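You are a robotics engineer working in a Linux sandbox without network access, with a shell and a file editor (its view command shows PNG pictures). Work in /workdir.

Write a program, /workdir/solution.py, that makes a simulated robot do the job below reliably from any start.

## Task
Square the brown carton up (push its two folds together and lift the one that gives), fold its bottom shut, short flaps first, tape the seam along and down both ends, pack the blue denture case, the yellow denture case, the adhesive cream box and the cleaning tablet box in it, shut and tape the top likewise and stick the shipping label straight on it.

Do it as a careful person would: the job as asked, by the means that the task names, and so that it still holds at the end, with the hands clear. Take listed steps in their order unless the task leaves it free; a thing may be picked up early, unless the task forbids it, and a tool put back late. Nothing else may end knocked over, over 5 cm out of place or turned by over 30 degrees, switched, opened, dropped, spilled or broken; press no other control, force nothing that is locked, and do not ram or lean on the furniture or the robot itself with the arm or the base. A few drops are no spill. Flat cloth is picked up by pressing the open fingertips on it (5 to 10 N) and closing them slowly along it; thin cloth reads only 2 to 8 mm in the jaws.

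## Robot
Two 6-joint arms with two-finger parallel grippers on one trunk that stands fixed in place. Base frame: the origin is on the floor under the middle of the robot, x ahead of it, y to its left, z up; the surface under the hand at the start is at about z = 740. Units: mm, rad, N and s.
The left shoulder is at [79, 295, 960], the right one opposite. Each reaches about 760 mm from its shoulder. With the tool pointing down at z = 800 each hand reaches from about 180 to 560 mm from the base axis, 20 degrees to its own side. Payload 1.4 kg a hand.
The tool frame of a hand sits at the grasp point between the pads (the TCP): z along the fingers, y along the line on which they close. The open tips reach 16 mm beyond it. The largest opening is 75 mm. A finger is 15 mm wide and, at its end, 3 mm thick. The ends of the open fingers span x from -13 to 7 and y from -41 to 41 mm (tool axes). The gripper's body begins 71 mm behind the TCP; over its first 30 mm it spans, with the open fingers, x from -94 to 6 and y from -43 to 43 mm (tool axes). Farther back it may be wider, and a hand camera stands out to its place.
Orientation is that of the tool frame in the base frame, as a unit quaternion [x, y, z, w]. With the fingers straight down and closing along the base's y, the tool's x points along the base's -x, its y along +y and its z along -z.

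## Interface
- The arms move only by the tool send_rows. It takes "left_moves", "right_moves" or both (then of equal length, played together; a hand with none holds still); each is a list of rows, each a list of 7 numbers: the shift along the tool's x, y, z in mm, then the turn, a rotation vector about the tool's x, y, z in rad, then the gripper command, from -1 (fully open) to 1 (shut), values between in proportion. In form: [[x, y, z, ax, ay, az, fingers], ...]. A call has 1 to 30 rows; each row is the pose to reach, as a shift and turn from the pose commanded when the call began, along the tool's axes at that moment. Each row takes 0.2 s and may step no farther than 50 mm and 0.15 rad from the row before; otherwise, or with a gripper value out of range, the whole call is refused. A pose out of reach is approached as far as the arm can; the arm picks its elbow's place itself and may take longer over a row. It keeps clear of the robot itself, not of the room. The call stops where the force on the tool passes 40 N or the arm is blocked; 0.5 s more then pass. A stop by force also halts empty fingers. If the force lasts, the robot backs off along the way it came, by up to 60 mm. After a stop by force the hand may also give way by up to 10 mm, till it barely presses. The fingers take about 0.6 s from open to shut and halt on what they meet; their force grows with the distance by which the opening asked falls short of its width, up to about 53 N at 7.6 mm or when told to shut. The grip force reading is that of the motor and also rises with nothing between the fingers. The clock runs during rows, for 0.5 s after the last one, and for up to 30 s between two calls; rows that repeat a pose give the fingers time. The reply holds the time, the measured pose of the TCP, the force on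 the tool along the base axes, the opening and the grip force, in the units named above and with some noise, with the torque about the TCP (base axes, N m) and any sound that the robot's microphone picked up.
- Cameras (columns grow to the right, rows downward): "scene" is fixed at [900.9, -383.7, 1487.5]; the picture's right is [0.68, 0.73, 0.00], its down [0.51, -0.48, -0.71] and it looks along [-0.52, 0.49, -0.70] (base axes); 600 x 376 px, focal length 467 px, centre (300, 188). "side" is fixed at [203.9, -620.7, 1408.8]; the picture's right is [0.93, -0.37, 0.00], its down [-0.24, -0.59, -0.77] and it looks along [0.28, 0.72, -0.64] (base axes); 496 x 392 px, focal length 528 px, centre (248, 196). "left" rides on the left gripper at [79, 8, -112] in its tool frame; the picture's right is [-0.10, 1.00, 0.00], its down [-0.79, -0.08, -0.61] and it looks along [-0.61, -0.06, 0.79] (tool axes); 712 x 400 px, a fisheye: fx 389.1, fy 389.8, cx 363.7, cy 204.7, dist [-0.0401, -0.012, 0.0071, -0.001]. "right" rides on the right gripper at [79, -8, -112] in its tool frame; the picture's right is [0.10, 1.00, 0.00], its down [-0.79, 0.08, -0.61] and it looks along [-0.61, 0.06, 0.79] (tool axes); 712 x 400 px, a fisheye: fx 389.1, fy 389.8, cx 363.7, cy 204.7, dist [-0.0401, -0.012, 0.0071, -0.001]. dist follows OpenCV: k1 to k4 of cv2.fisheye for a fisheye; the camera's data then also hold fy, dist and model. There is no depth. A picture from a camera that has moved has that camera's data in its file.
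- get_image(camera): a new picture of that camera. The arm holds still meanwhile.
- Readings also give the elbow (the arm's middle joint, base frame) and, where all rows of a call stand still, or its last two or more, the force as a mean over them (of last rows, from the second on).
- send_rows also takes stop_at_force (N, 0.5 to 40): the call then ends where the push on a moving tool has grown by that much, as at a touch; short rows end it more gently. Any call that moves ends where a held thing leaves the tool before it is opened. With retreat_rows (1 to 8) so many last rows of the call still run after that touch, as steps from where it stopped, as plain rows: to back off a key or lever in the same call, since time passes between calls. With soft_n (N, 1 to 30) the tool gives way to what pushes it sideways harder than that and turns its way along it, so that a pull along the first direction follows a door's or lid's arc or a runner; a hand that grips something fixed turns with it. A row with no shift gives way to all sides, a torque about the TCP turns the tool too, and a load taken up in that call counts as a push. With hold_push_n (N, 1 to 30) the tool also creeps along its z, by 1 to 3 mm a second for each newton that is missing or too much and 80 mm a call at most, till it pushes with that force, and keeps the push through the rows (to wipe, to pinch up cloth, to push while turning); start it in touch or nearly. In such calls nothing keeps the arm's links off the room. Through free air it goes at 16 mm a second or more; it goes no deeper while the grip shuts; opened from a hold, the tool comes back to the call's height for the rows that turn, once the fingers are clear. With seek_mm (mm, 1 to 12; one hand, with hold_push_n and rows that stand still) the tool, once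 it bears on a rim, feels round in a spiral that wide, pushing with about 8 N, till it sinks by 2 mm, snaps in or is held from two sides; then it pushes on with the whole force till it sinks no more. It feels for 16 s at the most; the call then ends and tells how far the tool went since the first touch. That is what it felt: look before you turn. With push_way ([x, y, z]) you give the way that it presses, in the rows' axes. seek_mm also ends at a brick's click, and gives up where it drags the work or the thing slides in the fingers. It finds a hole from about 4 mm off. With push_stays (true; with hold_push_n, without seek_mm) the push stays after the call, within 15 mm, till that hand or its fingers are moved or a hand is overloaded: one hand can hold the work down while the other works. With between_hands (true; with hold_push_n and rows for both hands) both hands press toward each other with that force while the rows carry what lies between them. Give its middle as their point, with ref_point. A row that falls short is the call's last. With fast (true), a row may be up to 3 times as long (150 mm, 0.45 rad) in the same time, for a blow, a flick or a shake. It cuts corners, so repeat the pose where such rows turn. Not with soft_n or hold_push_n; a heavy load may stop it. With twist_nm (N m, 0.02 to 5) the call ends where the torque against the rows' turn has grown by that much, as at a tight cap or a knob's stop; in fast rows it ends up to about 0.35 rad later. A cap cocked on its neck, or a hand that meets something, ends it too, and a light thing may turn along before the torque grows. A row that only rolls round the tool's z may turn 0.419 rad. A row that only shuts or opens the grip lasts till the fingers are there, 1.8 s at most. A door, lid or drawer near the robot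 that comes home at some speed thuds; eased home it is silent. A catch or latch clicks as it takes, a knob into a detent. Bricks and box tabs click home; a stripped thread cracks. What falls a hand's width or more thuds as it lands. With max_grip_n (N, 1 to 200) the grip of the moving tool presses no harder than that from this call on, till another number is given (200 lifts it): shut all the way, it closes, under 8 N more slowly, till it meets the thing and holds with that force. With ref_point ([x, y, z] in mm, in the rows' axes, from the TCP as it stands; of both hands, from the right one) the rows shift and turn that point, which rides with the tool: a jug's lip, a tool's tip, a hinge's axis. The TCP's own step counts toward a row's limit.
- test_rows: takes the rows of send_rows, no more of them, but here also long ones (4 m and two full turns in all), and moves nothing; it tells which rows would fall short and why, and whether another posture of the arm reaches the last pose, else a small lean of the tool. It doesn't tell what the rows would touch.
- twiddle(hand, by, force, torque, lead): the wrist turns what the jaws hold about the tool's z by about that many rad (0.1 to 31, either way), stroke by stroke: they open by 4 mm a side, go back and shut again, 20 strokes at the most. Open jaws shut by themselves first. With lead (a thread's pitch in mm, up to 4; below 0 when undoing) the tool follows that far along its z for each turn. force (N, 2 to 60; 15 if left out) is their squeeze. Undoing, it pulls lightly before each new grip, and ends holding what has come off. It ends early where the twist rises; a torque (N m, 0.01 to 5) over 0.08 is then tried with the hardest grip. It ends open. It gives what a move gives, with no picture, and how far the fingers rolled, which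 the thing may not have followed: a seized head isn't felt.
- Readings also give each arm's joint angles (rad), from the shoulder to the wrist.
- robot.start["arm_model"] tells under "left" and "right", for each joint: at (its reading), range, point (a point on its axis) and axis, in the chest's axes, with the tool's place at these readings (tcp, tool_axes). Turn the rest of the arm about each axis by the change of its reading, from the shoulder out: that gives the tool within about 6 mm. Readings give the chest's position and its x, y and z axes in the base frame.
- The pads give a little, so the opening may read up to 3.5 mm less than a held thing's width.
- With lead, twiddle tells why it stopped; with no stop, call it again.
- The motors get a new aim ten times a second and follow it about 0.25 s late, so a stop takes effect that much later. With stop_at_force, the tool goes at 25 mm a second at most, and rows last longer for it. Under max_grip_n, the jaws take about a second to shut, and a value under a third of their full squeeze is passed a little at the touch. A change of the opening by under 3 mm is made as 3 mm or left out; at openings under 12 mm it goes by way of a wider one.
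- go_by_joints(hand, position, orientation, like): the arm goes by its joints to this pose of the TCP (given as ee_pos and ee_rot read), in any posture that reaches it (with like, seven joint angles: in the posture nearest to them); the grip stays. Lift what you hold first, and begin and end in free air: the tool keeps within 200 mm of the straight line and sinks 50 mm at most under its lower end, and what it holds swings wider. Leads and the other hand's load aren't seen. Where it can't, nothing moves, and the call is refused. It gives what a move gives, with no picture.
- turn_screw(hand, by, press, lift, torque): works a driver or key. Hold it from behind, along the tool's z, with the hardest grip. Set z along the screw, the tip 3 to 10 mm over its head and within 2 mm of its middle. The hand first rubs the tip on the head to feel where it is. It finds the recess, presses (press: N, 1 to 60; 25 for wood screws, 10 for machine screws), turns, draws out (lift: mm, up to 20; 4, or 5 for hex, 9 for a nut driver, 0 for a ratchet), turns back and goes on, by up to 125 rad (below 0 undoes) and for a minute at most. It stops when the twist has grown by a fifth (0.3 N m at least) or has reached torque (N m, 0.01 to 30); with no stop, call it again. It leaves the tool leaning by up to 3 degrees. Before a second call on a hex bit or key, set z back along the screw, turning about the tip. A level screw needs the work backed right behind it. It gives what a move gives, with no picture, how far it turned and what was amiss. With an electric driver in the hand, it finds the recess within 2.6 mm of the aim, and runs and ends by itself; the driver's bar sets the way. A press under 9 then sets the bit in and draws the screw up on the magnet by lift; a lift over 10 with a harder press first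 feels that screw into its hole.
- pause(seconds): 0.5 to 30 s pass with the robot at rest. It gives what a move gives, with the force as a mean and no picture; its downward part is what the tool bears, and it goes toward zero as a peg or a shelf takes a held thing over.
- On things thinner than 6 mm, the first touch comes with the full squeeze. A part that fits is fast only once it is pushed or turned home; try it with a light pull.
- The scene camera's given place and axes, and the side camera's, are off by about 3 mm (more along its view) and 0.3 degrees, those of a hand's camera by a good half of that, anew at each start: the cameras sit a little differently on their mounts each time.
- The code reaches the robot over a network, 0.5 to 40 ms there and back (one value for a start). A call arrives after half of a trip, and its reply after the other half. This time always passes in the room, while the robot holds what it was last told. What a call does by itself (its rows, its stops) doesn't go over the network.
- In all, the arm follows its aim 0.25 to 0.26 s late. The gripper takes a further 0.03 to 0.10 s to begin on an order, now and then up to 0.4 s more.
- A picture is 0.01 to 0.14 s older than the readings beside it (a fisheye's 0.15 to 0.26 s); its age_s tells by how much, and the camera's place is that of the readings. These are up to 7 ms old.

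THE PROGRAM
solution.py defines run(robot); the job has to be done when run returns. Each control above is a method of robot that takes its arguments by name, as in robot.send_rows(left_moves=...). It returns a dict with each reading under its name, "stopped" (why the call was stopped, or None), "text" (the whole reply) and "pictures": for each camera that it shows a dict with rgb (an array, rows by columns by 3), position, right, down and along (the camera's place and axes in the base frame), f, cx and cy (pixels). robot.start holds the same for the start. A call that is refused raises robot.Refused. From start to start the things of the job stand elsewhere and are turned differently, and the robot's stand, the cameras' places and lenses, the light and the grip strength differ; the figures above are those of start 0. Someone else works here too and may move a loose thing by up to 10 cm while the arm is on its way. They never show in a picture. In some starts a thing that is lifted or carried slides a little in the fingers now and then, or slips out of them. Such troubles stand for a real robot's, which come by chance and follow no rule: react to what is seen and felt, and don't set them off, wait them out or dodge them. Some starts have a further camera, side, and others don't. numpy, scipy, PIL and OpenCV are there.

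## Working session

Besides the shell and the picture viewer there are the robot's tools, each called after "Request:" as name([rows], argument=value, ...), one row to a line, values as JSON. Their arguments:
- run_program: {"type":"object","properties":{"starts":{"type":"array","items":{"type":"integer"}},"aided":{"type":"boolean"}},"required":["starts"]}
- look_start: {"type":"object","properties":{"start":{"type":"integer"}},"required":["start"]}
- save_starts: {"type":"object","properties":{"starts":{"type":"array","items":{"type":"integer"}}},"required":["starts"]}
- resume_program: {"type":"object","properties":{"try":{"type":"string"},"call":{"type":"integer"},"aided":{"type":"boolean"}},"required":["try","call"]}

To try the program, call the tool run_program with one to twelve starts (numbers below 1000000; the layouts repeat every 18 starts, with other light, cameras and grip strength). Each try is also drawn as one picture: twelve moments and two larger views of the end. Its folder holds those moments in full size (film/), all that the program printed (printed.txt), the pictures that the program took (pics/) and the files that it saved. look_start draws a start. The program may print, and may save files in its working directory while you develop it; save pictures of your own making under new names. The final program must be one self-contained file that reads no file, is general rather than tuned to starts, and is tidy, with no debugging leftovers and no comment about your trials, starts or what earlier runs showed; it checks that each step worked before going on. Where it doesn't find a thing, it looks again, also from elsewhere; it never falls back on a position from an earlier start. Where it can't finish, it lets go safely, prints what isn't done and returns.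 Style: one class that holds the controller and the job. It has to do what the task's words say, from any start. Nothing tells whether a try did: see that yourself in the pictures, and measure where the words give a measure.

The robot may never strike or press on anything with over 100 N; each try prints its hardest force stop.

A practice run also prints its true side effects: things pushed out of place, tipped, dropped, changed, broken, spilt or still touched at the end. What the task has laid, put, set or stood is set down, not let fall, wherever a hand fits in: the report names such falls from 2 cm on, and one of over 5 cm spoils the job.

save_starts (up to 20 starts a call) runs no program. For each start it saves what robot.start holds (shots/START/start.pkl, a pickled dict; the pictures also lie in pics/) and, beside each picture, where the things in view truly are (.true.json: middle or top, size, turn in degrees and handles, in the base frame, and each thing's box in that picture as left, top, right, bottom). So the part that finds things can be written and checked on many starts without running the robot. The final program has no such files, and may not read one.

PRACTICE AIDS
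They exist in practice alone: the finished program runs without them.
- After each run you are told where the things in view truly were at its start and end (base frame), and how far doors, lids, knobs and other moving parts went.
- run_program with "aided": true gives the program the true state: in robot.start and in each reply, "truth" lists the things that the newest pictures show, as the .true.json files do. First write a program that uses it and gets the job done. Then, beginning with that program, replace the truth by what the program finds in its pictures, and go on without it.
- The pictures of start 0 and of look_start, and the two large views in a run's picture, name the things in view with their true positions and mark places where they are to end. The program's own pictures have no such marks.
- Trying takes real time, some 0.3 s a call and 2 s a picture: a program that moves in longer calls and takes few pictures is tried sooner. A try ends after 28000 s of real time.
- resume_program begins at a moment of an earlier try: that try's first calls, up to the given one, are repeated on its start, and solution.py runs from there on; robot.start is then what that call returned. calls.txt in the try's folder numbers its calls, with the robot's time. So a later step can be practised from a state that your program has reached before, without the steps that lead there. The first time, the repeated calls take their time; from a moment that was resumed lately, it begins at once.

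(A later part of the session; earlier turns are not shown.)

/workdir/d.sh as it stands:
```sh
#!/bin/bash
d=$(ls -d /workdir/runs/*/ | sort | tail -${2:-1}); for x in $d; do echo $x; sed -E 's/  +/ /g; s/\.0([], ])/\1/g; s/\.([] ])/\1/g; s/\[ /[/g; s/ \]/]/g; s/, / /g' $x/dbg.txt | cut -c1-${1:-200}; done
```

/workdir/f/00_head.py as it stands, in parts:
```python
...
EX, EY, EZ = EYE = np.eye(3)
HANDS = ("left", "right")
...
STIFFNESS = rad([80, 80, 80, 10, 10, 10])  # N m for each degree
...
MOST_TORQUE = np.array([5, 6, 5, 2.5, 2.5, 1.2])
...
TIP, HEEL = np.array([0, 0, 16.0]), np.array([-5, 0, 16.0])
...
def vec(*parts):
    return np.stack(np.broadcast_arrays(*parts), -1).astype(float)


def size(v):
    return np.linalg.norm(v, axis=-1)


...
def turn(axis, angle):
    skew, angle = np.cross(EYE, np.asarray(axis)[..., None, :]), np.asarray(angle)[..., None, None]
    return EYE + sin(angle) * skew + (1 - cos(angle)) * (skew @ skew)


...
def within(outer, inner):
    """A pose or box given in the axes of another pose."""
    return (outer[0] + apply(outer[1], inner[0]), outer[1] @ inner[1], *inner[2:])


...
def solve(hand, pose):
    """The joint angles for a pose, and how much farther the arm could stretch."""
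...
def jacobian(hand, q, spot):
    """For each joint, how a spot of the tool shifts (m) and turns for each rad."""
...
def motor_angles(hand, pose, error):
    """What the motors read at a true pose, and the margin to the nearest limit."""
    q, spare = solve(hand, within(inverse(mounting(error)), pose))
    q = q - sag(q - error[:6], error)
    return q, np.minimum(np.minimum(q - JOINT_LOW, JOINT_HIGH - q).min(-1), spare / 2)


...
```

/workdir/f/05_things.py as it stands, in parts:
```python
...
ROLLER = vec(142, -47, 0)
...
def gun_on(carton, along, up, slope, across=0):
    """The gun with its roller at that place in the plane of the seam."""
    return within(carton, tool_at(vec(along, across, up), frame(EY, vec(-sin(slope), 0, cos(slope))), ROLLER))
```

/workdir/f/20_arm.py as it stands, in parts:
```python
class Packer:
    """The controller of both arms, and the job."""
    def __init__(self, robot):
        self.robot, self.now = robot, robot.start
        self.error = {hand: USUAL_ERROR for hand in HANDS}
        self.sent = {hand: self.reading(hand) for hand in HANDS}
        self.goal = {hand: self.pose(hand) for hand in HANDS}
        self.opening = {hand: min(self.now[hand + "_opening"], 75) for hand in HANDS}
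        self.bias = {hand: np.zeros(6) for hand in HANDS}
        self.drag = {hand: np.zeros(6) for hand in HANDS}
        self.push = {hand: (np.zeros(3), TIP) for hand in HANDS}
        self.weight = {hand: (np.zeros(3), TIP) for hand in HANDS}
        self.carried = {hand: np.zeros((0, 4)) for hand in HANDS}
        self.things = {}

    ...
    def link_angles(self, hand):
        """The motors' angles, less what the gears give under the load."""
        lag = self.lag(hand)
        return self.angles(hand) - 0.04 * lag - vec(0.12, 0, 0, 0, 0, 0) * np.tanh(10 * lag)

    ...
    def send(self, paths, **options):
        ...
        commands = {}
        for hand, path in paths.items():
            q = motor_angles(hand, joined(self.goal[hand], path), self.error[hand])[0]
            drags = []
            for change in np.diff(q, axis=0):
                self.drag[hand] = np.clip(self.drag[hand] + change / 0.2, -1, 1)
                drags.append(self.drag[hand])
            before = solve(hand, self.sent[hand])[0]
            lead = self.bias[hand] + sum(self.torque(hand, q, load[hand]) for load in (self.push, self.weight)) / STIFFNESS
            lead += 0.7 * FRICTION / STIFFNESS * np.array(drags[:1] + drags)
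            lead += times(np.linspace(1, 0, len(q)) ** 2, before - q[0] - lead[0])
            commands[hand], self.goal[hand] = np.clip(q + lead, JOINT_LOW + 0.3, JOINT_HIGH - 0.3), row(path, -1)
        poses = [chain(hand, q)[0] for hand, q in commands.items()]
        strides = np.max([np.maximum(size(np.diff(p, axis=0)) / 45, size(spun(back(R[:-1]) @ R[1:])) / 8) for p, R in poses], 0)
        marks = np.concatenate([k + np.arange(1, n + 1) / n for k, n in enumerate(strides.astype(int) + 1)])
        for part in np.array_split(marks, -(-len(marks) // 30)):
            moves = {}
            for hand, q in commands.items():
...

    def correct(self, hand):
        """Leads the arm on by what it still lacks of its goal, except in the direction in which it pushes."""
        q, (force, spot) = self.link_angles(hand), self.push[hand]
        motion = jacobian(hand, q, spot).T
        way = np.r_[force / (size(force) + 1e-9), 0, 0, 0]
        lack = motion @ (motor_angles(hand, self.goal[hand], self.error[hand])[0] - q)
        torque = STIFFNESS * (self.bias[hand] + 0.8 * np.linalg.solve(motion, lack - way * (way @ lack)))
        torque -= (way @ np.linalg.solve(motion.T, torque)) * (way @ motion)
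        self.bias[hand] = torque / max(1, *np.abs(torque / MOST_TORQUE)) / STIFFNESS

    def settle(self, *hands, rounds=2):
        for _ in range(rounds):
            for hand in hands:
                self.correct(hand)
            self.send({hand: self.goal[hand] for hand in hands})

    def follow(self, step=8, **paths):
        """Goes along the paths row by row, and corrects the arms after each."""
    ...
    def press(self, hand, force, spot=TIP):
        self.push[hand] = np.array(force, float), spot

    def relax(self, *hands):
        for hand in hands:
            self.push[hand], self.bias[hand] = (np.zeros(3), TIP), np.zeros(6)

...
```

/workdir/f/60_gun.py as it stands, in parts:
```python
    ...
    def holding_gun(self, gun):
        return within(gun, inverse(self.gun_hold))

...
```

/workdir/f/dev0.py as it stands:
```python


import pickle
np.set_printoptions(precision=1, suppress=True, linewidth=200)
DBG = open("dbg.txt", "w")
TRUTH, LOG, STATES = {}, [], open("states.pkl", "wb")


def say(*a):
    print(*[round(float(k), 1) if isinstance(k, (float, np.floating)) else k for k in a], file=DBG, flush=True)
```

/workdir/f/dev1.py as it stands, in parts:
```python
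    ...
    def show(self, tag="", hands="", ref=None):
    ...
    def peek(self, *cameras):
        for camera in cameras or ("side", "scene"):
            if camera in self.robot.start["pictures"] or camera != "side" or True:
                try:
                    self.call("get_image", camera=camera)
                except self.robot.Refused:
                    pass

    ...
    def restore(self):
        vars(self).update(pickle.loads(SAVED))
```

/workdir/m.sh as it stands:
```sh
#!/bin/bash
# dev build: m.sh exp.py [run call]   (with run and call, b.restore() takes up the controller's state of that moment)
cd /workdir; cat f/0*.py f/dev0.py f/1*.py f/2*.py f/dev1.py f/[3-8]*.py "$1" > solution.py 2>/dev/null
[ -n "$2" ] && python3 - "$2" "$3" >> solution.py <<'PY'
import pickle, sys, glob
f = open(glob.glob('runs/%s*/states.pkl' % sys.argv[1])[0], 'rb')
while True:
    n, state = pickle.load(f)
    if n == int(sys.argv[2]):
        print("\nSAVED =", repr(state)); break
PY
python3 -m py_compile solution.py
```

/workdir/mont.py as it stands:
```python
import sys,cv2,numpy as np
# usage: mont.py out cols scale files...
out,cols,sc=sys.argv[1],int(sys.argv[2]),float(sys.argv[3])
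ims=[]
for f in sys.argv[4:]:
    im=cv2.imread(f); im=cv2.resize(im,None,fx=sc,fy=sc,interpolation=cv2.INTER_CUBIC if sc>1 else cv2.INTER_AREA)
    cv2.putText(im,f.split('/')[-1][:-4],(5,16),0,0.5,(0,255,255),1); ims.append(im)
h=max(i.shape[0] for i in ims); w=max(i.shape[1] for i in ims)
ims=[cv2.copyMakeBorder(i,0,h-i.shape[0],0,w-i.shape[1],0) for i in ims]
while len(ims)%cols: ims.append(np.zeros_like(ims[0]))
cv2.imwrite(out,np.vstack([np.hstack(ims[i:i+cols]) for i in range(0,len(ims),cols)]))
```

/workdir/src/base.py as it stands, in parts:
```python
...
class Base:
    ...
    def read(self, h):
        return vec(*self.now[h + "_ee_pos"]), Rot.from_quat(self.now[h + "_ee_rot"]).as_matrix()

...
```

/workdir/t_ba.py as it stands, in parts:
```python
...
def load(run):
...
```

```bash
cd /workdir; ./d.sh 220 | tail -30; ls runs/049_start5 runs/049_start5/pics; python3 mont.py v/a.png 2 1.3 $(ls runs/049_start5/pics/*.png | tail -3)
```

```text
/workdir/runs/049_start5/
hold [-5.9] 23.0
long [62.6 -73.8 -28.4 -0.3 18.2] 2.7
120 gripped lbf=81 rbf=74 [355 90 901] -88 t90 |r [-59.3 -68.5 91.1] e [0.3 1.5 -1.6] 0.5 F [-0.4 -0.1 -0]
135 set lbf=81 rbf=74 [377 44 902] -153 t90 |r [-59.4 -71.2 92.1] e [0.1 -1.2 -0.5] 0.5 F [0.8 -0.1 -0.8]
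146 shorts lbf=99 lw=91 rbf=98 [378 43 902] -154 t90 |l [-0.3 19.2 41] e [-0.3 1 -3] 0.4 F [-0.2 -1 -0.5]
164 roll bbf=53 Ftf=-2 lbf=99 lw=90 rbf=99 [378 49 904] -153 t88 |r [-58.8 -29.7 77] e [0.8 2.8 4.7] 1.4 F [-0.6 -0.6 -1.1]
172 released bbf=26 lbf=96 lw=89 rbf=96 [378 47 901] -155 t90 |l [-0 12.8 42.7] e [-0 -5.4 -1.3] 1 F [-0.4 0.5 0.4]
189 pressed bbf=90 btf=11 lbf=90 lw=87 rbf=90 [385 33 900] -147 t90 |r [56.3 -9.5 47.3] e [1.3 0.5 0.3] 0.7 F [-0.6 -3.6 -6.5]
second [19.3 -53.1 -81.6 -0 -0] 20.0
203 push 30 bbf=90 btf=18 Fbf=14 lbf=90 lw=87 rbf=90 [392 23 900] -146 t92 |l [55.4 44 102.2] e [0.4 1.4 0.7] 0.4 F [0.5 -5.5 -2] |r [57 -18.7 45.7] e [2 -8.7 -1.3] 1.8 F [0.6 1.5 -11.8]
211 push 72 bbf=90 btf=14 Fbf=69 lbf=90 lw=87 rbf=90 [388 27 900] -147 t91 |l [54 12.8 71] e [-1 -1 1.6] 0.3 F [0.5 -4.9 -2.9] |r [54.3 -9.2 46.8] e [-0.7 0.8 -0.2] 0.3 F [-1.3 5.7 -12.4]
213 creased bbf=52 btf=7 Fbf=33 lbf=88 lw=87 rbf=88 [383 32 901] -148 t90 |r [54.5 -13.5 124.6] e [-0.9 -1.4 0.6] 0.3 F [-0.3 -0.2 0.2]
hold [-10.5] 21.5
230 hold bbf=84 Fbf=90 Ftf=-5 lbf=90 lw=87 rbf=90 [391 22 899] -147 t91 |r [54.3 13 46.2] e [-0.7 -3 0.2] 1.1 F [-0.3 -2.4 -12.6]
gun width 21.9
[388.2 20.2 859] 33.0
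travel left -21 [17 48 60 85 66 47 34]
250 over bbf=84 Fbf=90 lbf=90 lw=87 rbf=90 [391 21 899] -147 t91 |l [-130.6 -3 92.1] e [-0.6 -3 2.1] 0.8 F [0 3.4 0.3] |r [53.7 24 46.3] e [-0.3 -3.9 0.3] 1 F [-0.2 -2.1 -13]
256 before bbf=84 Fbf=90 lbf=90 lw=87 rbf=90 [391 21 899] -147 t91 |l [-121.9 -0.1 4.8] e [0.1 -0.1 -0.2] 0.2 F [-0.3 -0.9 -2.1] |r [53.7 24 46.3] e [-0.3 -3.9 0.3] 1 F [-0.2 -2.1 -13]
{'name': 'red tape gun' 'centre': [276 -54 1014] 'size': [307 125 58] 'yaw': -147 'tilt': 90 'foot_top_z': [850 1179] 'handles': [[311 -31 1100]]} [279.2 -50.8 1013.2]
runs/049_start5:
calls.txt
dbg.txt
film
film.png
pics
printed.txt
solution.py
states.pkl

runs/049_start5/pics:
137_side.json
137_side.png
138_scene.json
138_scene.png
246_side.json
246_side.png
247_scene.json
247_scene.png
263_right.json
263_right.png
278_side.json
278_side.png
279_scene.json
279_scene.png
290_side.json
290_side.png
291_scene.json
291_scene.png
292_right.json
292_right.png
```

View /workdir/v/a.png

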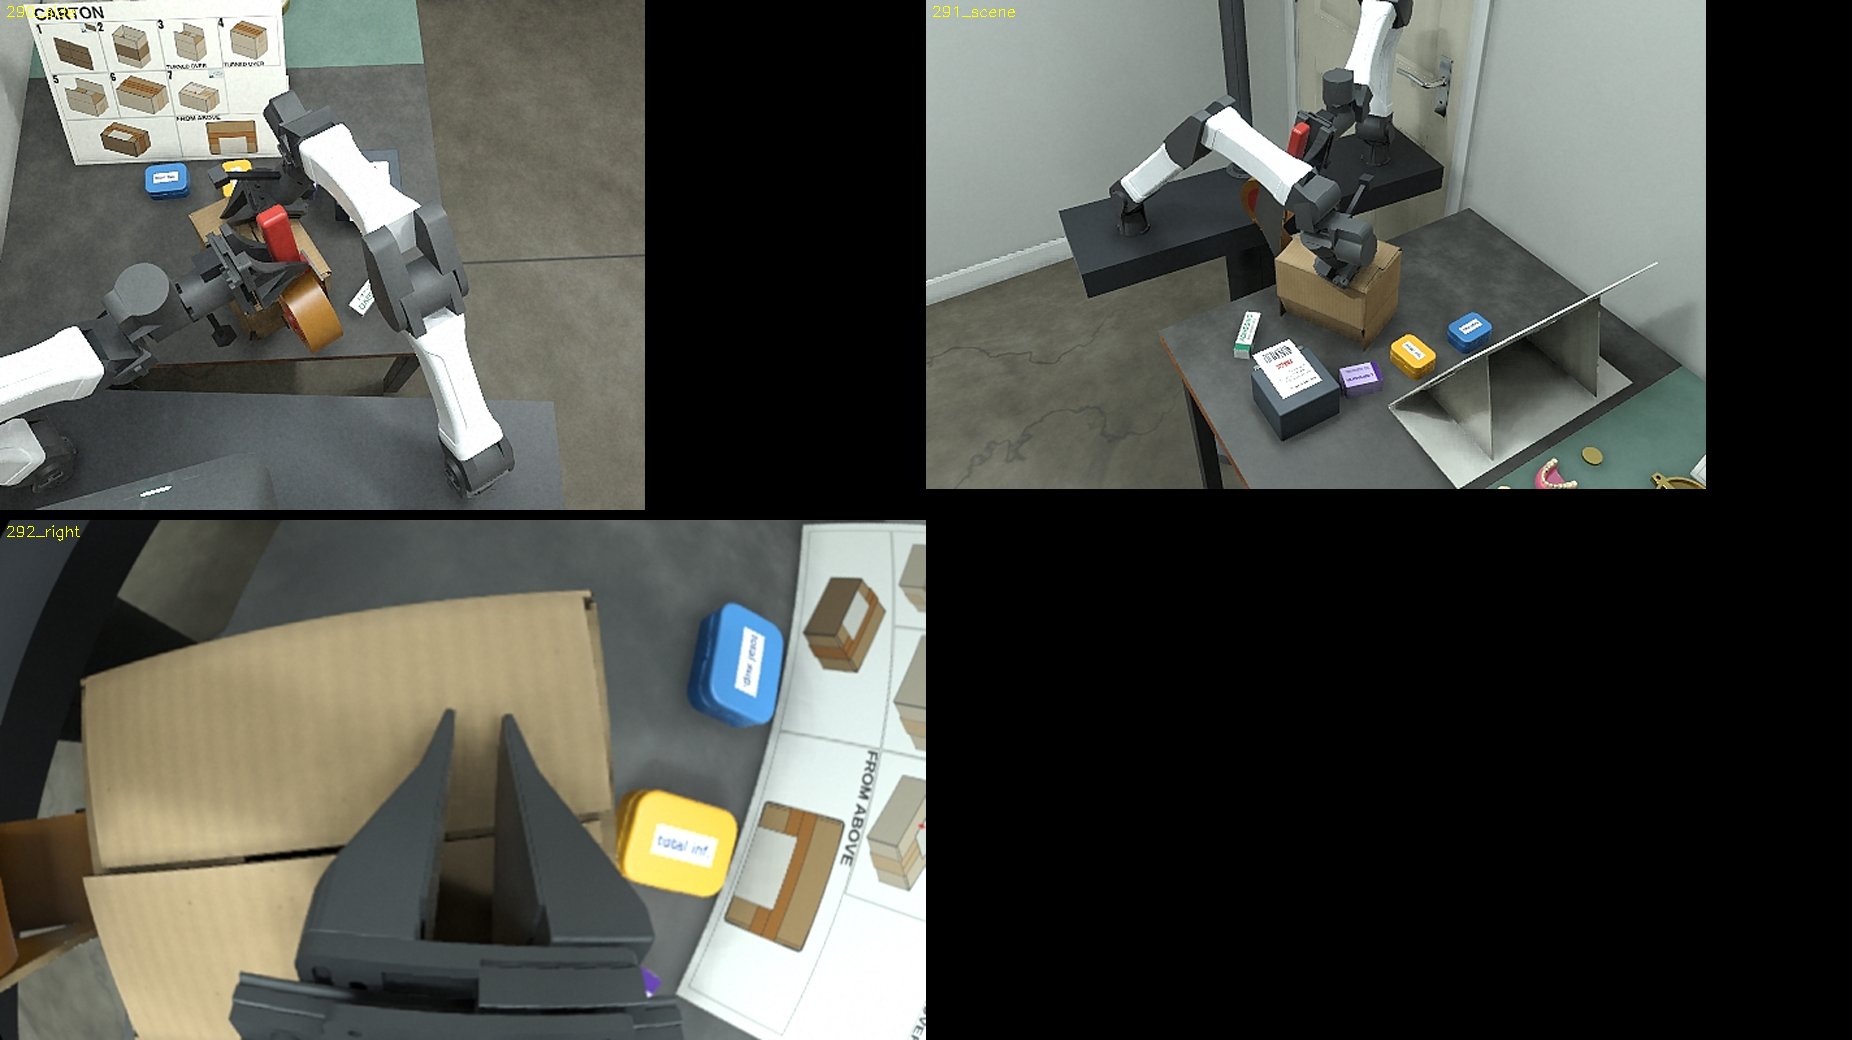

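View /workdir/start0/pics/000_scene.png

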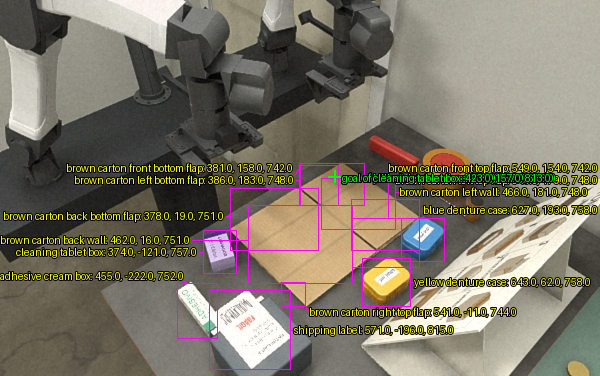

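```bash
cd /workdir; cat > x4.py <<'E'


def run(robot):
    b = Packer(robot); b.restore()
    carton = vec(388.2, 20.2, 859), turn(EZ, 33)
    X = carton[1][:, 0]
    spot = within(b.gun_hold, (ROLLER, EYE))[0]
    def go(along, up, slope, force, tag, pic=()):
        b.press("left", force, spot)
        b.follow(8, left=b.holding_gun(gun_on(carton, along, up, slope)))
        b.show(tag, "lr", carton)
        if pic: b.peek(*pic)
    go(-112, 5, 75, 0 * X, "near")
    go(-108, 5, 75, 1 * X, "touch1")
    go(-108, 5, 75, 2.5 * X, "touch2.5", ["right"])
    go(-108, 20, 75, 2.5 * X, "up20")
    go(-108, 35, 75, 2.5 * X, "up35")
    go(-108, 48, 75, 2.5 * X, "up48", ["right", "left"])
    go(-104, 58, 75, 2 * X - 2 * EZ, "edge")
    go(-95, 62, 75, - 4 * EZ, "top", ["right", "left", "side"])
    go(-70, 62, 75, - 5 * EZ, "top")
    go(-45, 62, 75, - 5 * EZ, "top", ["right", "left", "side"])
    say({k: v for k, v in TRUTH.items() if "tape" in k})
E
./m.sh x4.py 049 256
```

```text
(no output)
```

Request:
resume_program(try="049_start5", call=256, aided=true)

```text
start 5: the program ran to its end; ended at 395 s after 31 calls; force stops 0; side effects: pk carton front bottom is still touched; pk gun is still touched; picture: runs/050_start5/film.png
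truly, at the start (base frame, mm): blue denture case middle [568.0, 219.0, 758.0], turned -82.0 degrees; brown carton inside top [348.0, 178.0, 813.0], turned -86.0 degrees; yellow denture case middle [569.0, 84.0, 758.0], turned 11.0 degrees; adhesive cream box middle [366.0, -171.0, 752.0], turned 144.0 degrees; cleaning tablet box middle [573.0, -31.0, 757.0], turned -102.0 degrees; shipping label middle [530.0, -160.0, 815.0], turned -86.0 degrees; brown carton left bottom flap middle [308.0, 200.0, 748.0], turned to 0.0 degrees (shut 90.0, open 0.0); brown carton left wall middle [388.0, 206.0, 748.0], turned to 2.0 degrees (shut 90.0, open 0.0); brown carton front bottom flap middle [306.0, 175.0, 742.0], turned to 0.0 degrees (shut 90.0, open 0.0); brown carton left top flap middle [468.0, 211.0, 748.0], turned to 0.0 degrees (shut 90.0, open 0.0); brown carton front top flap middle [474.0, 187.0, 742.0], turned to 0.0 degrees (shut 90.0, open 0.0); brown carton back bottom flap middle [316.0, 35.0, 751.0], turned to 0.0 degrees (shut 90.0, open 0.0); brown carton back wall middle [400.0, 41.0, 751.0], turned to 178.0 degrees (shut 90.0, open 0.0); red tape gun middle [418.0, 395.0, 769.0], turned 9.0 degrees; brown carton right bottom flap middle [322.0, 10.0, 744.0], turned to -0.0 degrees (shut 90.0, open 0.0); brown carton right wall middle [402.0, 16.0, 744.0], turned to 2.0 degrees (shut 90.0, open 0.0)
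truly, at the end (base frame, mm): brown carton middle [353.0, 82.0, 859.0], turned -147.0 degrees; blue denture case middle [568.0, 218.0, 758.0], turned -82.0 degrees; brown carton inside top [392.0, 21.0, 899.0], turned -147.0 degrees; yellow denture case middle [569.0, 84.0, 758.0], turned 11.0 degrees; adhesive cream box middle [366.0, -171.0, 752.0], turned 144.0 degrees; cleaning tablet box middle [573.0, -31.0, 757.0], turned -102.0 degrees; shipping label middle [530.0, -160.0, 815.0], turned -86.0 degrees; brown carton left bottom flap middle [440.0, 53.0, 901.0], turned to 90.0 degrees (shut 90.0, open 0.0); brown carton front bottom flap middle [373.0, 51.0, 906.0], turned to 90.3 degrees (shut 90.0, open 0.0); red tape gun middle [337.0, -14.0, 1068.0], turned -155.0 degrees; brown carton left wall middle [470.0, 72.0, 857.0], turned to 87.4 degrees (shut 90.0, open 0.0); brown carton back bottom flap middle [406.0, -13.0, 904.0], turned to 90.4 degrees (shut 90.0, open 0.0); brown carton right bottom flap middle [339.0, -15.0, 901.0], turned to 90.0 degrees (shut 90.0, open 0.0); brown carton back wall middle [425.0, -42.0, 855.0], turned to 92.6 degrees (shut 90.0, open 0.0); brown carton left top flap middle [469.0, 74.0, 777.0], turned to 0.0 degrees (shut 90.0, open 0.0); brown carton right wall middle [307.0, -32.0, 857.0], turned to 87.4 degrees (shut 90.0, open 0.0)
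truly, parts that move: brown carton left bottom flap turns from 90 (shut) to 0 (open) degrees: 0 at the start, 0 to 100.5 on the way, 90 at the end; brown carton left wall turns from 90 (shut) to 0 (open) degrees: 2 at the start, 2 to 91.7 on the way, 87.4 at the end; brown carton front bottom flap turns from 90 (shut) to 0 (open) degrees: 0 at the start, -1.5 to 90.3 on the way, 90.3 at the end; brown carton left top flap turns from 90 (shut) to 0 (open) degrees: 0 at the start, 0 to 0 on the way, 0 at the end; brown carton front top flap turns from 90 (shut) to 0 (open) degrees: 0 at the start, -6.1 to 6.4 on the way, -6.1 at the end; brown carton back bottom flap turns from 90 (shut) to 0 (open) degrees: 0 at the start, -5.8 to 90.6 on the way, 90.4 at the end; brown carton back wall turns from 90 (shut) to 0 (open) degrees: 178 at the start, 88.3 to 178 on the way, 92.6 at the end; brown carton right bottom flap turns from 90 (shut) to 0 (open) degrees: -0 at the start, -0 to 100.2 on the way, 90 at the end
```

```bash
cd /workdir; ./d.sh 260 | tail -30; ls runs/050_start5/pics/*.png | tail -9; python3 mont.py v/a.png 3 0.95 $(ls runs/050_start5/pics/*.png | tail -9)
```

```text
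/workdir/runs/050_start5/
258 near bbf=84 Fbf=90 lbf=90 lw=87 rbf=90 [391 21 899] -147 t91 |l [-113 0.3 3.2] e [-1 0.3 -1.8] 0.3 F [-0 1 -0.8] |r [53.8 24 46.3] e [-0.3 -3.8 0.3] 1 F [-0.2 -2.1 -13]
259 touch1 bbf=84 Fbf=90 lbf=90 lw=87 rbf=90 [391 21 899] -147 t91 |l [-110.1 0.6 2.8] e [-2.1 0.6 -2.2] 0.2 F [1.2 4.1 1.6] |r [53.8 24 46.3] e [-0.3 -3.8 0.3] 1 F [-0.2 -2.1 -13]
260 touch2.5 bbf=84 Fbf=90 lbf=90 lw=87 rbf=90 [391 21 899] -147 t91 |l [-109.5 0.7 2.9] e [-1.5 0.7 -2.1] 0.3 F [3.3 3.4 0.9] |r [53.8 24 46.3] e [-0.2 -3.8 0.3] 1 F [-0.2 -2.1 -13]
263 up20 bbf=84 Fbf=90 lbf=90 lw=87 rbf=90 [391 21 899] -147 t91 |l [-108.8 2.9 18.7] e [-0.8 2.9 -1.3] 0.5 F [3 -2.3 -2.7] |r [53.8 24 46.3] e [-0.2 -3.8 0.3] 1 F [-0.2 -2.1 -13]
265 up35 bbf=84 Fbf=90 lbf=90 lw=87 rbf=90 [391 21 899] -147 t91 |l [-108.9 -1.2 36.9] e [-0.9 -1.2 1.9] 0.2 F [2.3 -2.3 -2.8] |r [53.8 23.9 46.3] e [-0.3 -3.9 0.3] 1 F [-0.2 -2 -13]
267 up48 bbf=84 Fbf=90 lbf=90 lw=87 rbf=90 [391 21 899] -147 t91 |l [-104.5 -5.1 55.2] e [3.5 -5.1 7.2] 1.5 F [2.4 -2.3 -3.2] |r [53.9 23.8 46.3] e [-0.2 -4 0.3] 1 F [-0.1 -2 -13]
271 edge bbf=84 Fbf=90 Ftf=-6 lbf=90 lw=87 rbf=90 [392 21 899] -147 t91 |l [-107.4 31.2 24.1] e [-3.4 31.2 -33.9] 7.3 F [2.5 -3.4 -5.2] |r [53.9 23.8 46.3] e [-0.2 -4 0.3] 1 F [-0.1 -2 -13]
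273 top bbf=84 Fbf=90 Ftf=-6 lbf=90 lw=87 rbf=90 [392 21 899] -147 t91 |l [-109.6 41.9 17.8] e [-14.6 41.9 -44.2] 10.6 F [-0.1 -0.7 -2.8] |r [53.9 23.8 46.3] e [-0.2 -4 0.3] 1 F [-0.1 -2 -13]
TEXT 278 heard: rip
280 top bbf=84 Fbf=90 Ftf=-6 lbf=90 lw=87 rbf=90 [392 21 899] -147 t91 |l [-60.8 -24.6 92.8] e [9.2 -24.6 30.8] 7.1 F [-0.2 -0.4 -1.5] |r [54 23.4 46.2] e [-0.1 -4.4 0.2] 1 F [-0.1 -1.9 -13.1]
TEXT 281 heard: rip
TEXT 284 heard: rip
284 top bbf=90 Fbf=90 Ftf=-6 lbf=90 lw=87 rbf=90 [392 21 899] -147 t91 |l [-55.7 5.4 58.8] e [-10.7 5.4 -3.2] 2.7 F [0.4 4.6 -9.8] |r [54 23.4 46.2] e [-0.1 -4.4 0.2] 1 F [-0.1 -1.9 -13.1]
{'red tape gun': {'name': 'red tape gun' 'centre': [337 -14 1068] 'size': [307 125 58] 'yaw': -155 'tilt': 88 'foot_top_z': [903 1234] 'handles': [[375 5 1153]]}}
runs/050_start5/pics/296_right.png
runs/050_start5/pics/303_right.png
runs/050_start5/pics/304_left.png
runs/050_start5/pics/310_right.png
runs/050_start5/pics/311_left.png
runs/050_start5/pics/312_side.png
runs/050_start5/pics/321_right.png
runs/050_start5/pics/322_left.png
runs/050_start5/pics/323_side.png
```

View /workdir/v/a.png

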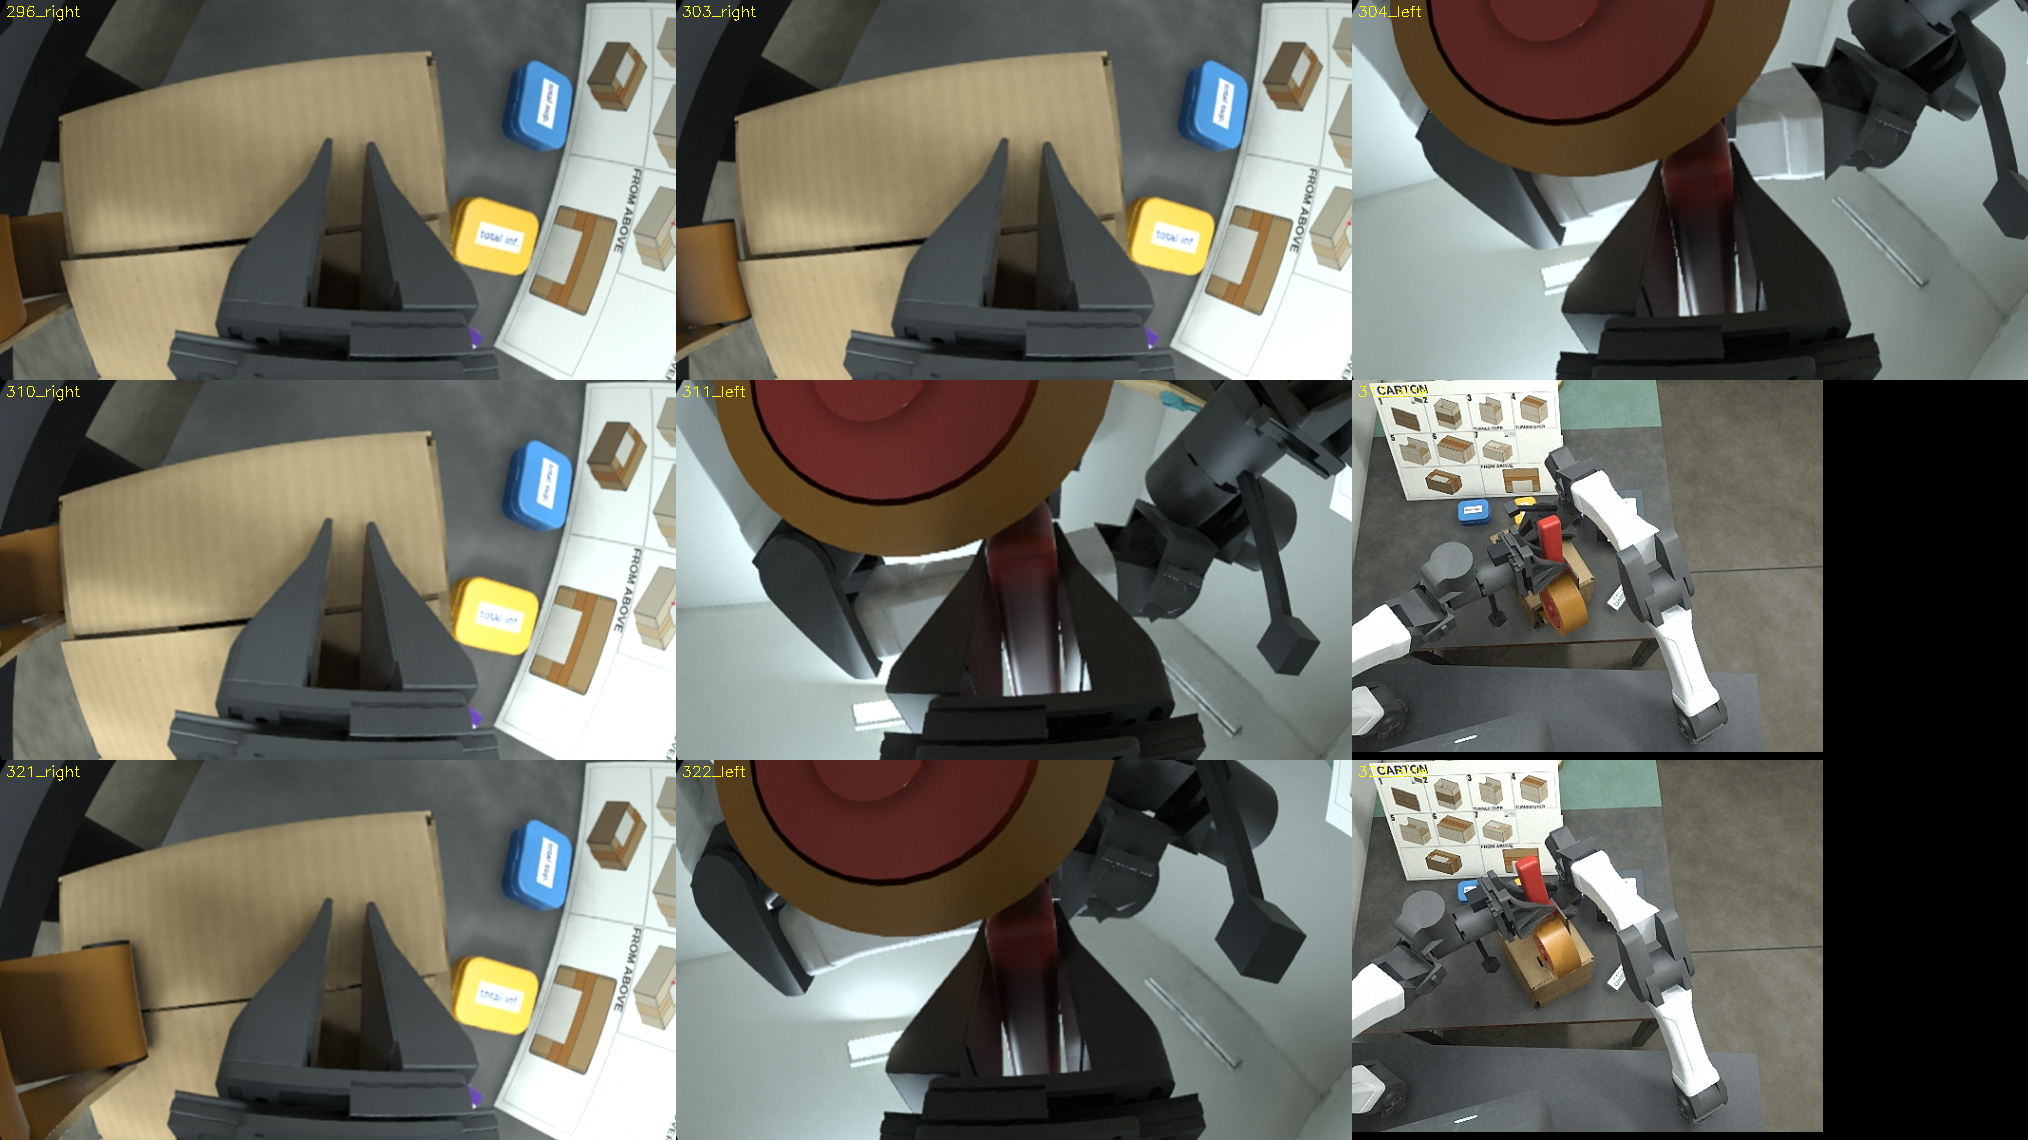

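```bash
cd /workdir; ls runs/050_start5/film; python3 -c "
from PIL import Image
import glob
a=Image.open('runs/050_start5/pics/323_side.png').crop((140,130,290,270)).resize((900,840),Image.LANCZOS)
f=Image.open('runs/050_start5/film.png'); print(f.size)
w,h=f.size
b=f.crop((0,int(h*0.55),w,h))
o=Image.new('RGB',(max(900,b.size[0]),840+b.size[1])); o.paste(a,(0,0)); o.paste(b,(0,840)); o.save('v/a.png'); print(o.size)"; grep -n -i "rip" -B1 runs/050_start5/calls.txt | head; tail -32 runs/050_start5/calls.txt | cut -c1-100 | head -5
```

```text
00_226s.png
01_239s.png
02_255s.png
03_268s.png
04_290s.png
05_307s.png
06_307s.png
07_324s.png
08_342s.png
09_363s.png
10_382s.png
11_395s.png
(1280, 1000)
(1280, 1290)
256 373.3 s send_rows
257 374.0 s send_rows
258 374.7 s send_rows
259 375.4 s send_rows
260 376.1 s send_rows
```

View /workdir/v/a.png

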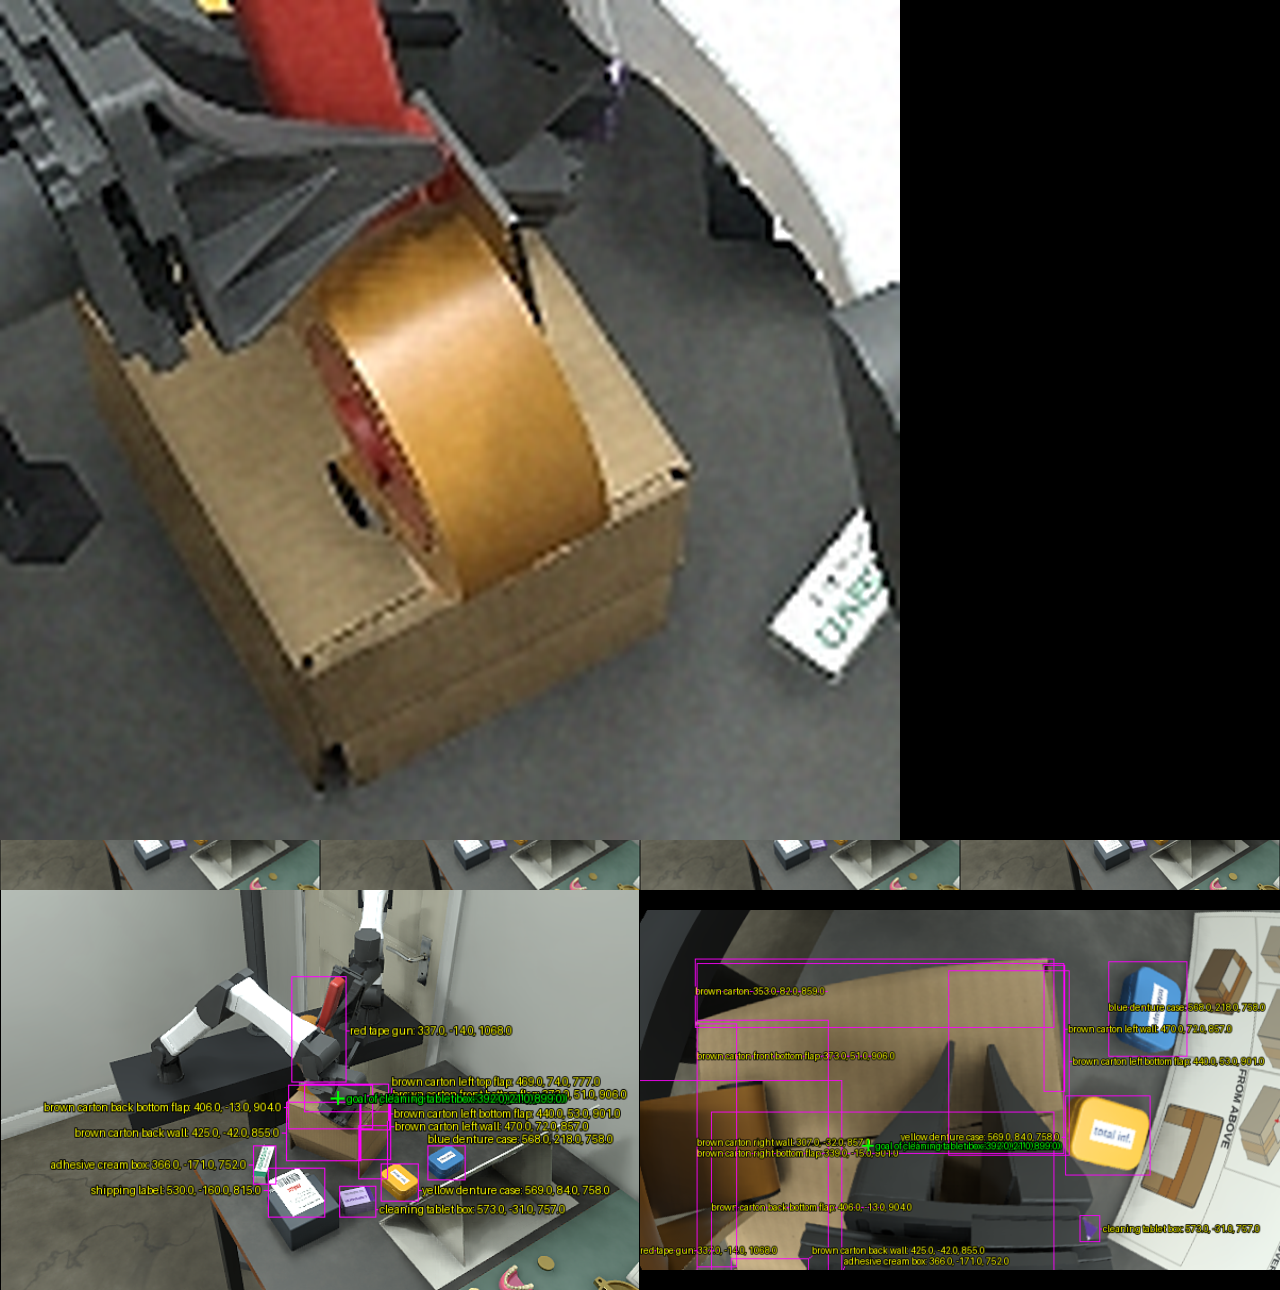

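```bash
cd /workdir; ls v | head -50; python3 -c "
from PIL import Image
import json
ims=[]
for s in range(18):
  for c in ('left','scene','side'):
    try: t=json.load(open(f'shots/{s}/pics/000_{c}.true.json'))
    except Exception as e: continue
    t=t if isinstance(t,list) else t.get('things',t)
    for k in t:
      if 'gun' in k['name']:
        b=k['box']; ims.append(((b[2]-b[0])*(b[3]-b[1]),s,c,b))
ims.sort(reverse=True); print(ims[:8])
o=Image.new('RGB',(1800,1200))
for i,(a,s,c,b) in enumerate(ims[:6]):
  im=Image.open(f'shots/{s}/pics/000_{c}.png').crop(b); k=600/max(im.size); o.paste(im.resize((int(im.size[0]*k),int(im.size[1]*k)),Image.LANCZOS),(600*(i%3),600*(i//3)))
o.save('v/a.png')"
```

```text
a.png
a.txt
all0.png
all1.png
ba_034_start0.pkl
ba_034_start0.png
ba_034_start5.pkl
ba_034_start5.png
bb_034_start0.pkl
bb_034_start5.pkl
left.png
m.png
right.png
scene.png
side.png
[(57474, 12, 'left', [201, 6, 510, 192]), (44064, 15, 'left', [408, -71, 544, 253]), (33536, 5, 'left', [488, -23, 616, 239]), (31611, 10, 'left', [507, -10, 630, 247]), (29158, 3, 'left', [452, -9, 574, 230]), (29070, 17, 'left', [414, 46, 528, 301]), (27729, 14, 'left', [482, 6, 599, 243]), (26912, 11, 'left', [478, 8, 594, 240])]
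```

View /workdir/v/a.png

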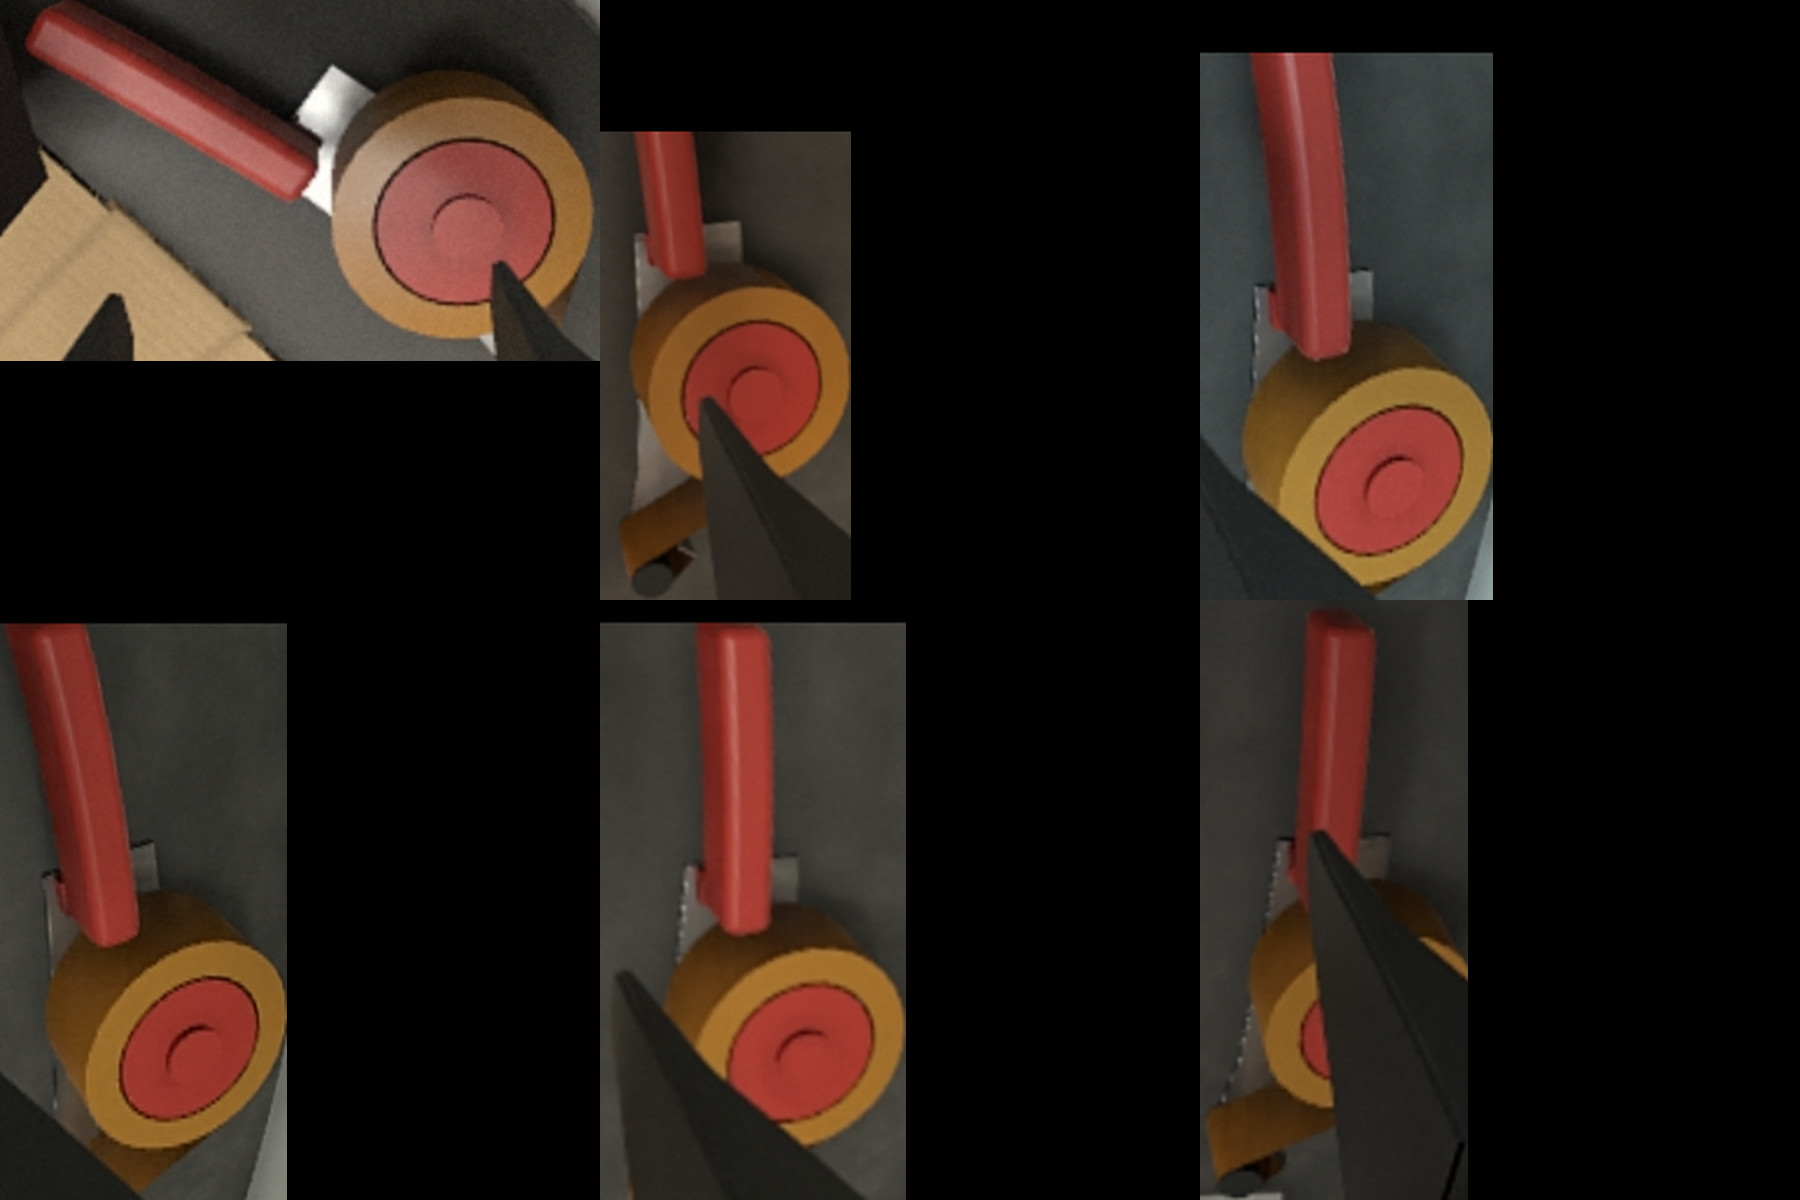

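```bash
cd /workdir; python3 - <<'E'
s=open('f/20_arm.py').read()
a=s.index('    def correct(self, hand):'); b=s.index('    def settle(')
s=s[:a]+'''    def correct(self, hand):
        """Leads the arm on by what it still lacks of its goal; while it pushes, only by a force across the push."""
        q, (force, spot) = self.link_angles(hand), self.push[hand]
        lack = motor_angles(hand, self.goal[hand], self.error[hand])[0] - q
        if force.any():
            motion, plane = jacobian(hand, q, spot)[:, :3], np.linalg.svd(force[None])[2][1:]
            motion = motion @ plane.T
            rub = plane @ self.rub[hand] + 0.7 * np.linalg.solve(motion.T @ (motion / STIFFNESS[:, None]), lack @ motion)
            self.rub[hand] = rub @ plane / max(1, size(rub) / 12)
        else:
            torque = STIFFNESS * (self.bias[hand] + 0.8 * lack)
            self.bias[hand] = torque / max(1, *np.abs(torque / MOST_TORQUE)) / STIFFNESS

'''+s[b:]
s=s.replace('''            lead = self.bias[hand] + sum(self.torque(hand, q, load[hand]) for load in (self.push, self.weight)) / STIFFNESS
''','''            loads = self.weight[hand], (self.push[hand][0] + self.rub[hand], self.push[hand][1])
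            lead = self.bias[hand] + sum(self.torque(hand, q, load) for load in loads) / STIFFNESS
''')
s=s.replace('''        self.weight = {hand''','''        self.rub = {hand: np.zeros(3) for hand in HANDS}
        self.weight = {hand''',1)
s=s.replace("self.push[hand], self.bias[hand] = (np.zeros(3), TIP), np.zeros(6)","self.push[hand], self.rub[hand], self.bias[hand] = (np.zeros(3), TIP), np.zeros(3), np.zeros(6)")
open('f/20_arm.py','w').write(s)
E
cat > x4.py <<'E'


def run(robot):
    b = Packer(robot); b.restore()
    carton = vec(388.2, 20.2, 859), turn(EZ, 33)
    X = carton[1][:, 0]
    spot = within(b.gun_hold, (ROLLER, EYE))[0]
    say("bias", b.bias["left"] * STIFFNESS * 10)
    def go(along, up, slope, force, tag, pic=()):
        b.press("left", force, spot)
        b.follow(8, left=b.holding_gun(gun_on(carton, along, up, slope)))
        b.show(tag, "l", carton)
        if pic: b.peek(*pic)
    go(-114, -10, 75, 0 * X, "near")
    for f in (2, 3, 4, 5, 6, 7.5):
        go(-108, -10, 75, f * X, "touch %s" % f)
        b.settle("left", rounds=1)
        go(-108, 15, 75, f * X, "up", ["side"])
        if "rip" in open("dbg.txt").read(): break
    go(-108, 40, 75, f * X, "up", ["side", "right"])
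    say(b.rub["left"])
E
./m.sh x4.py 049 256
```

```text
(no output)
```

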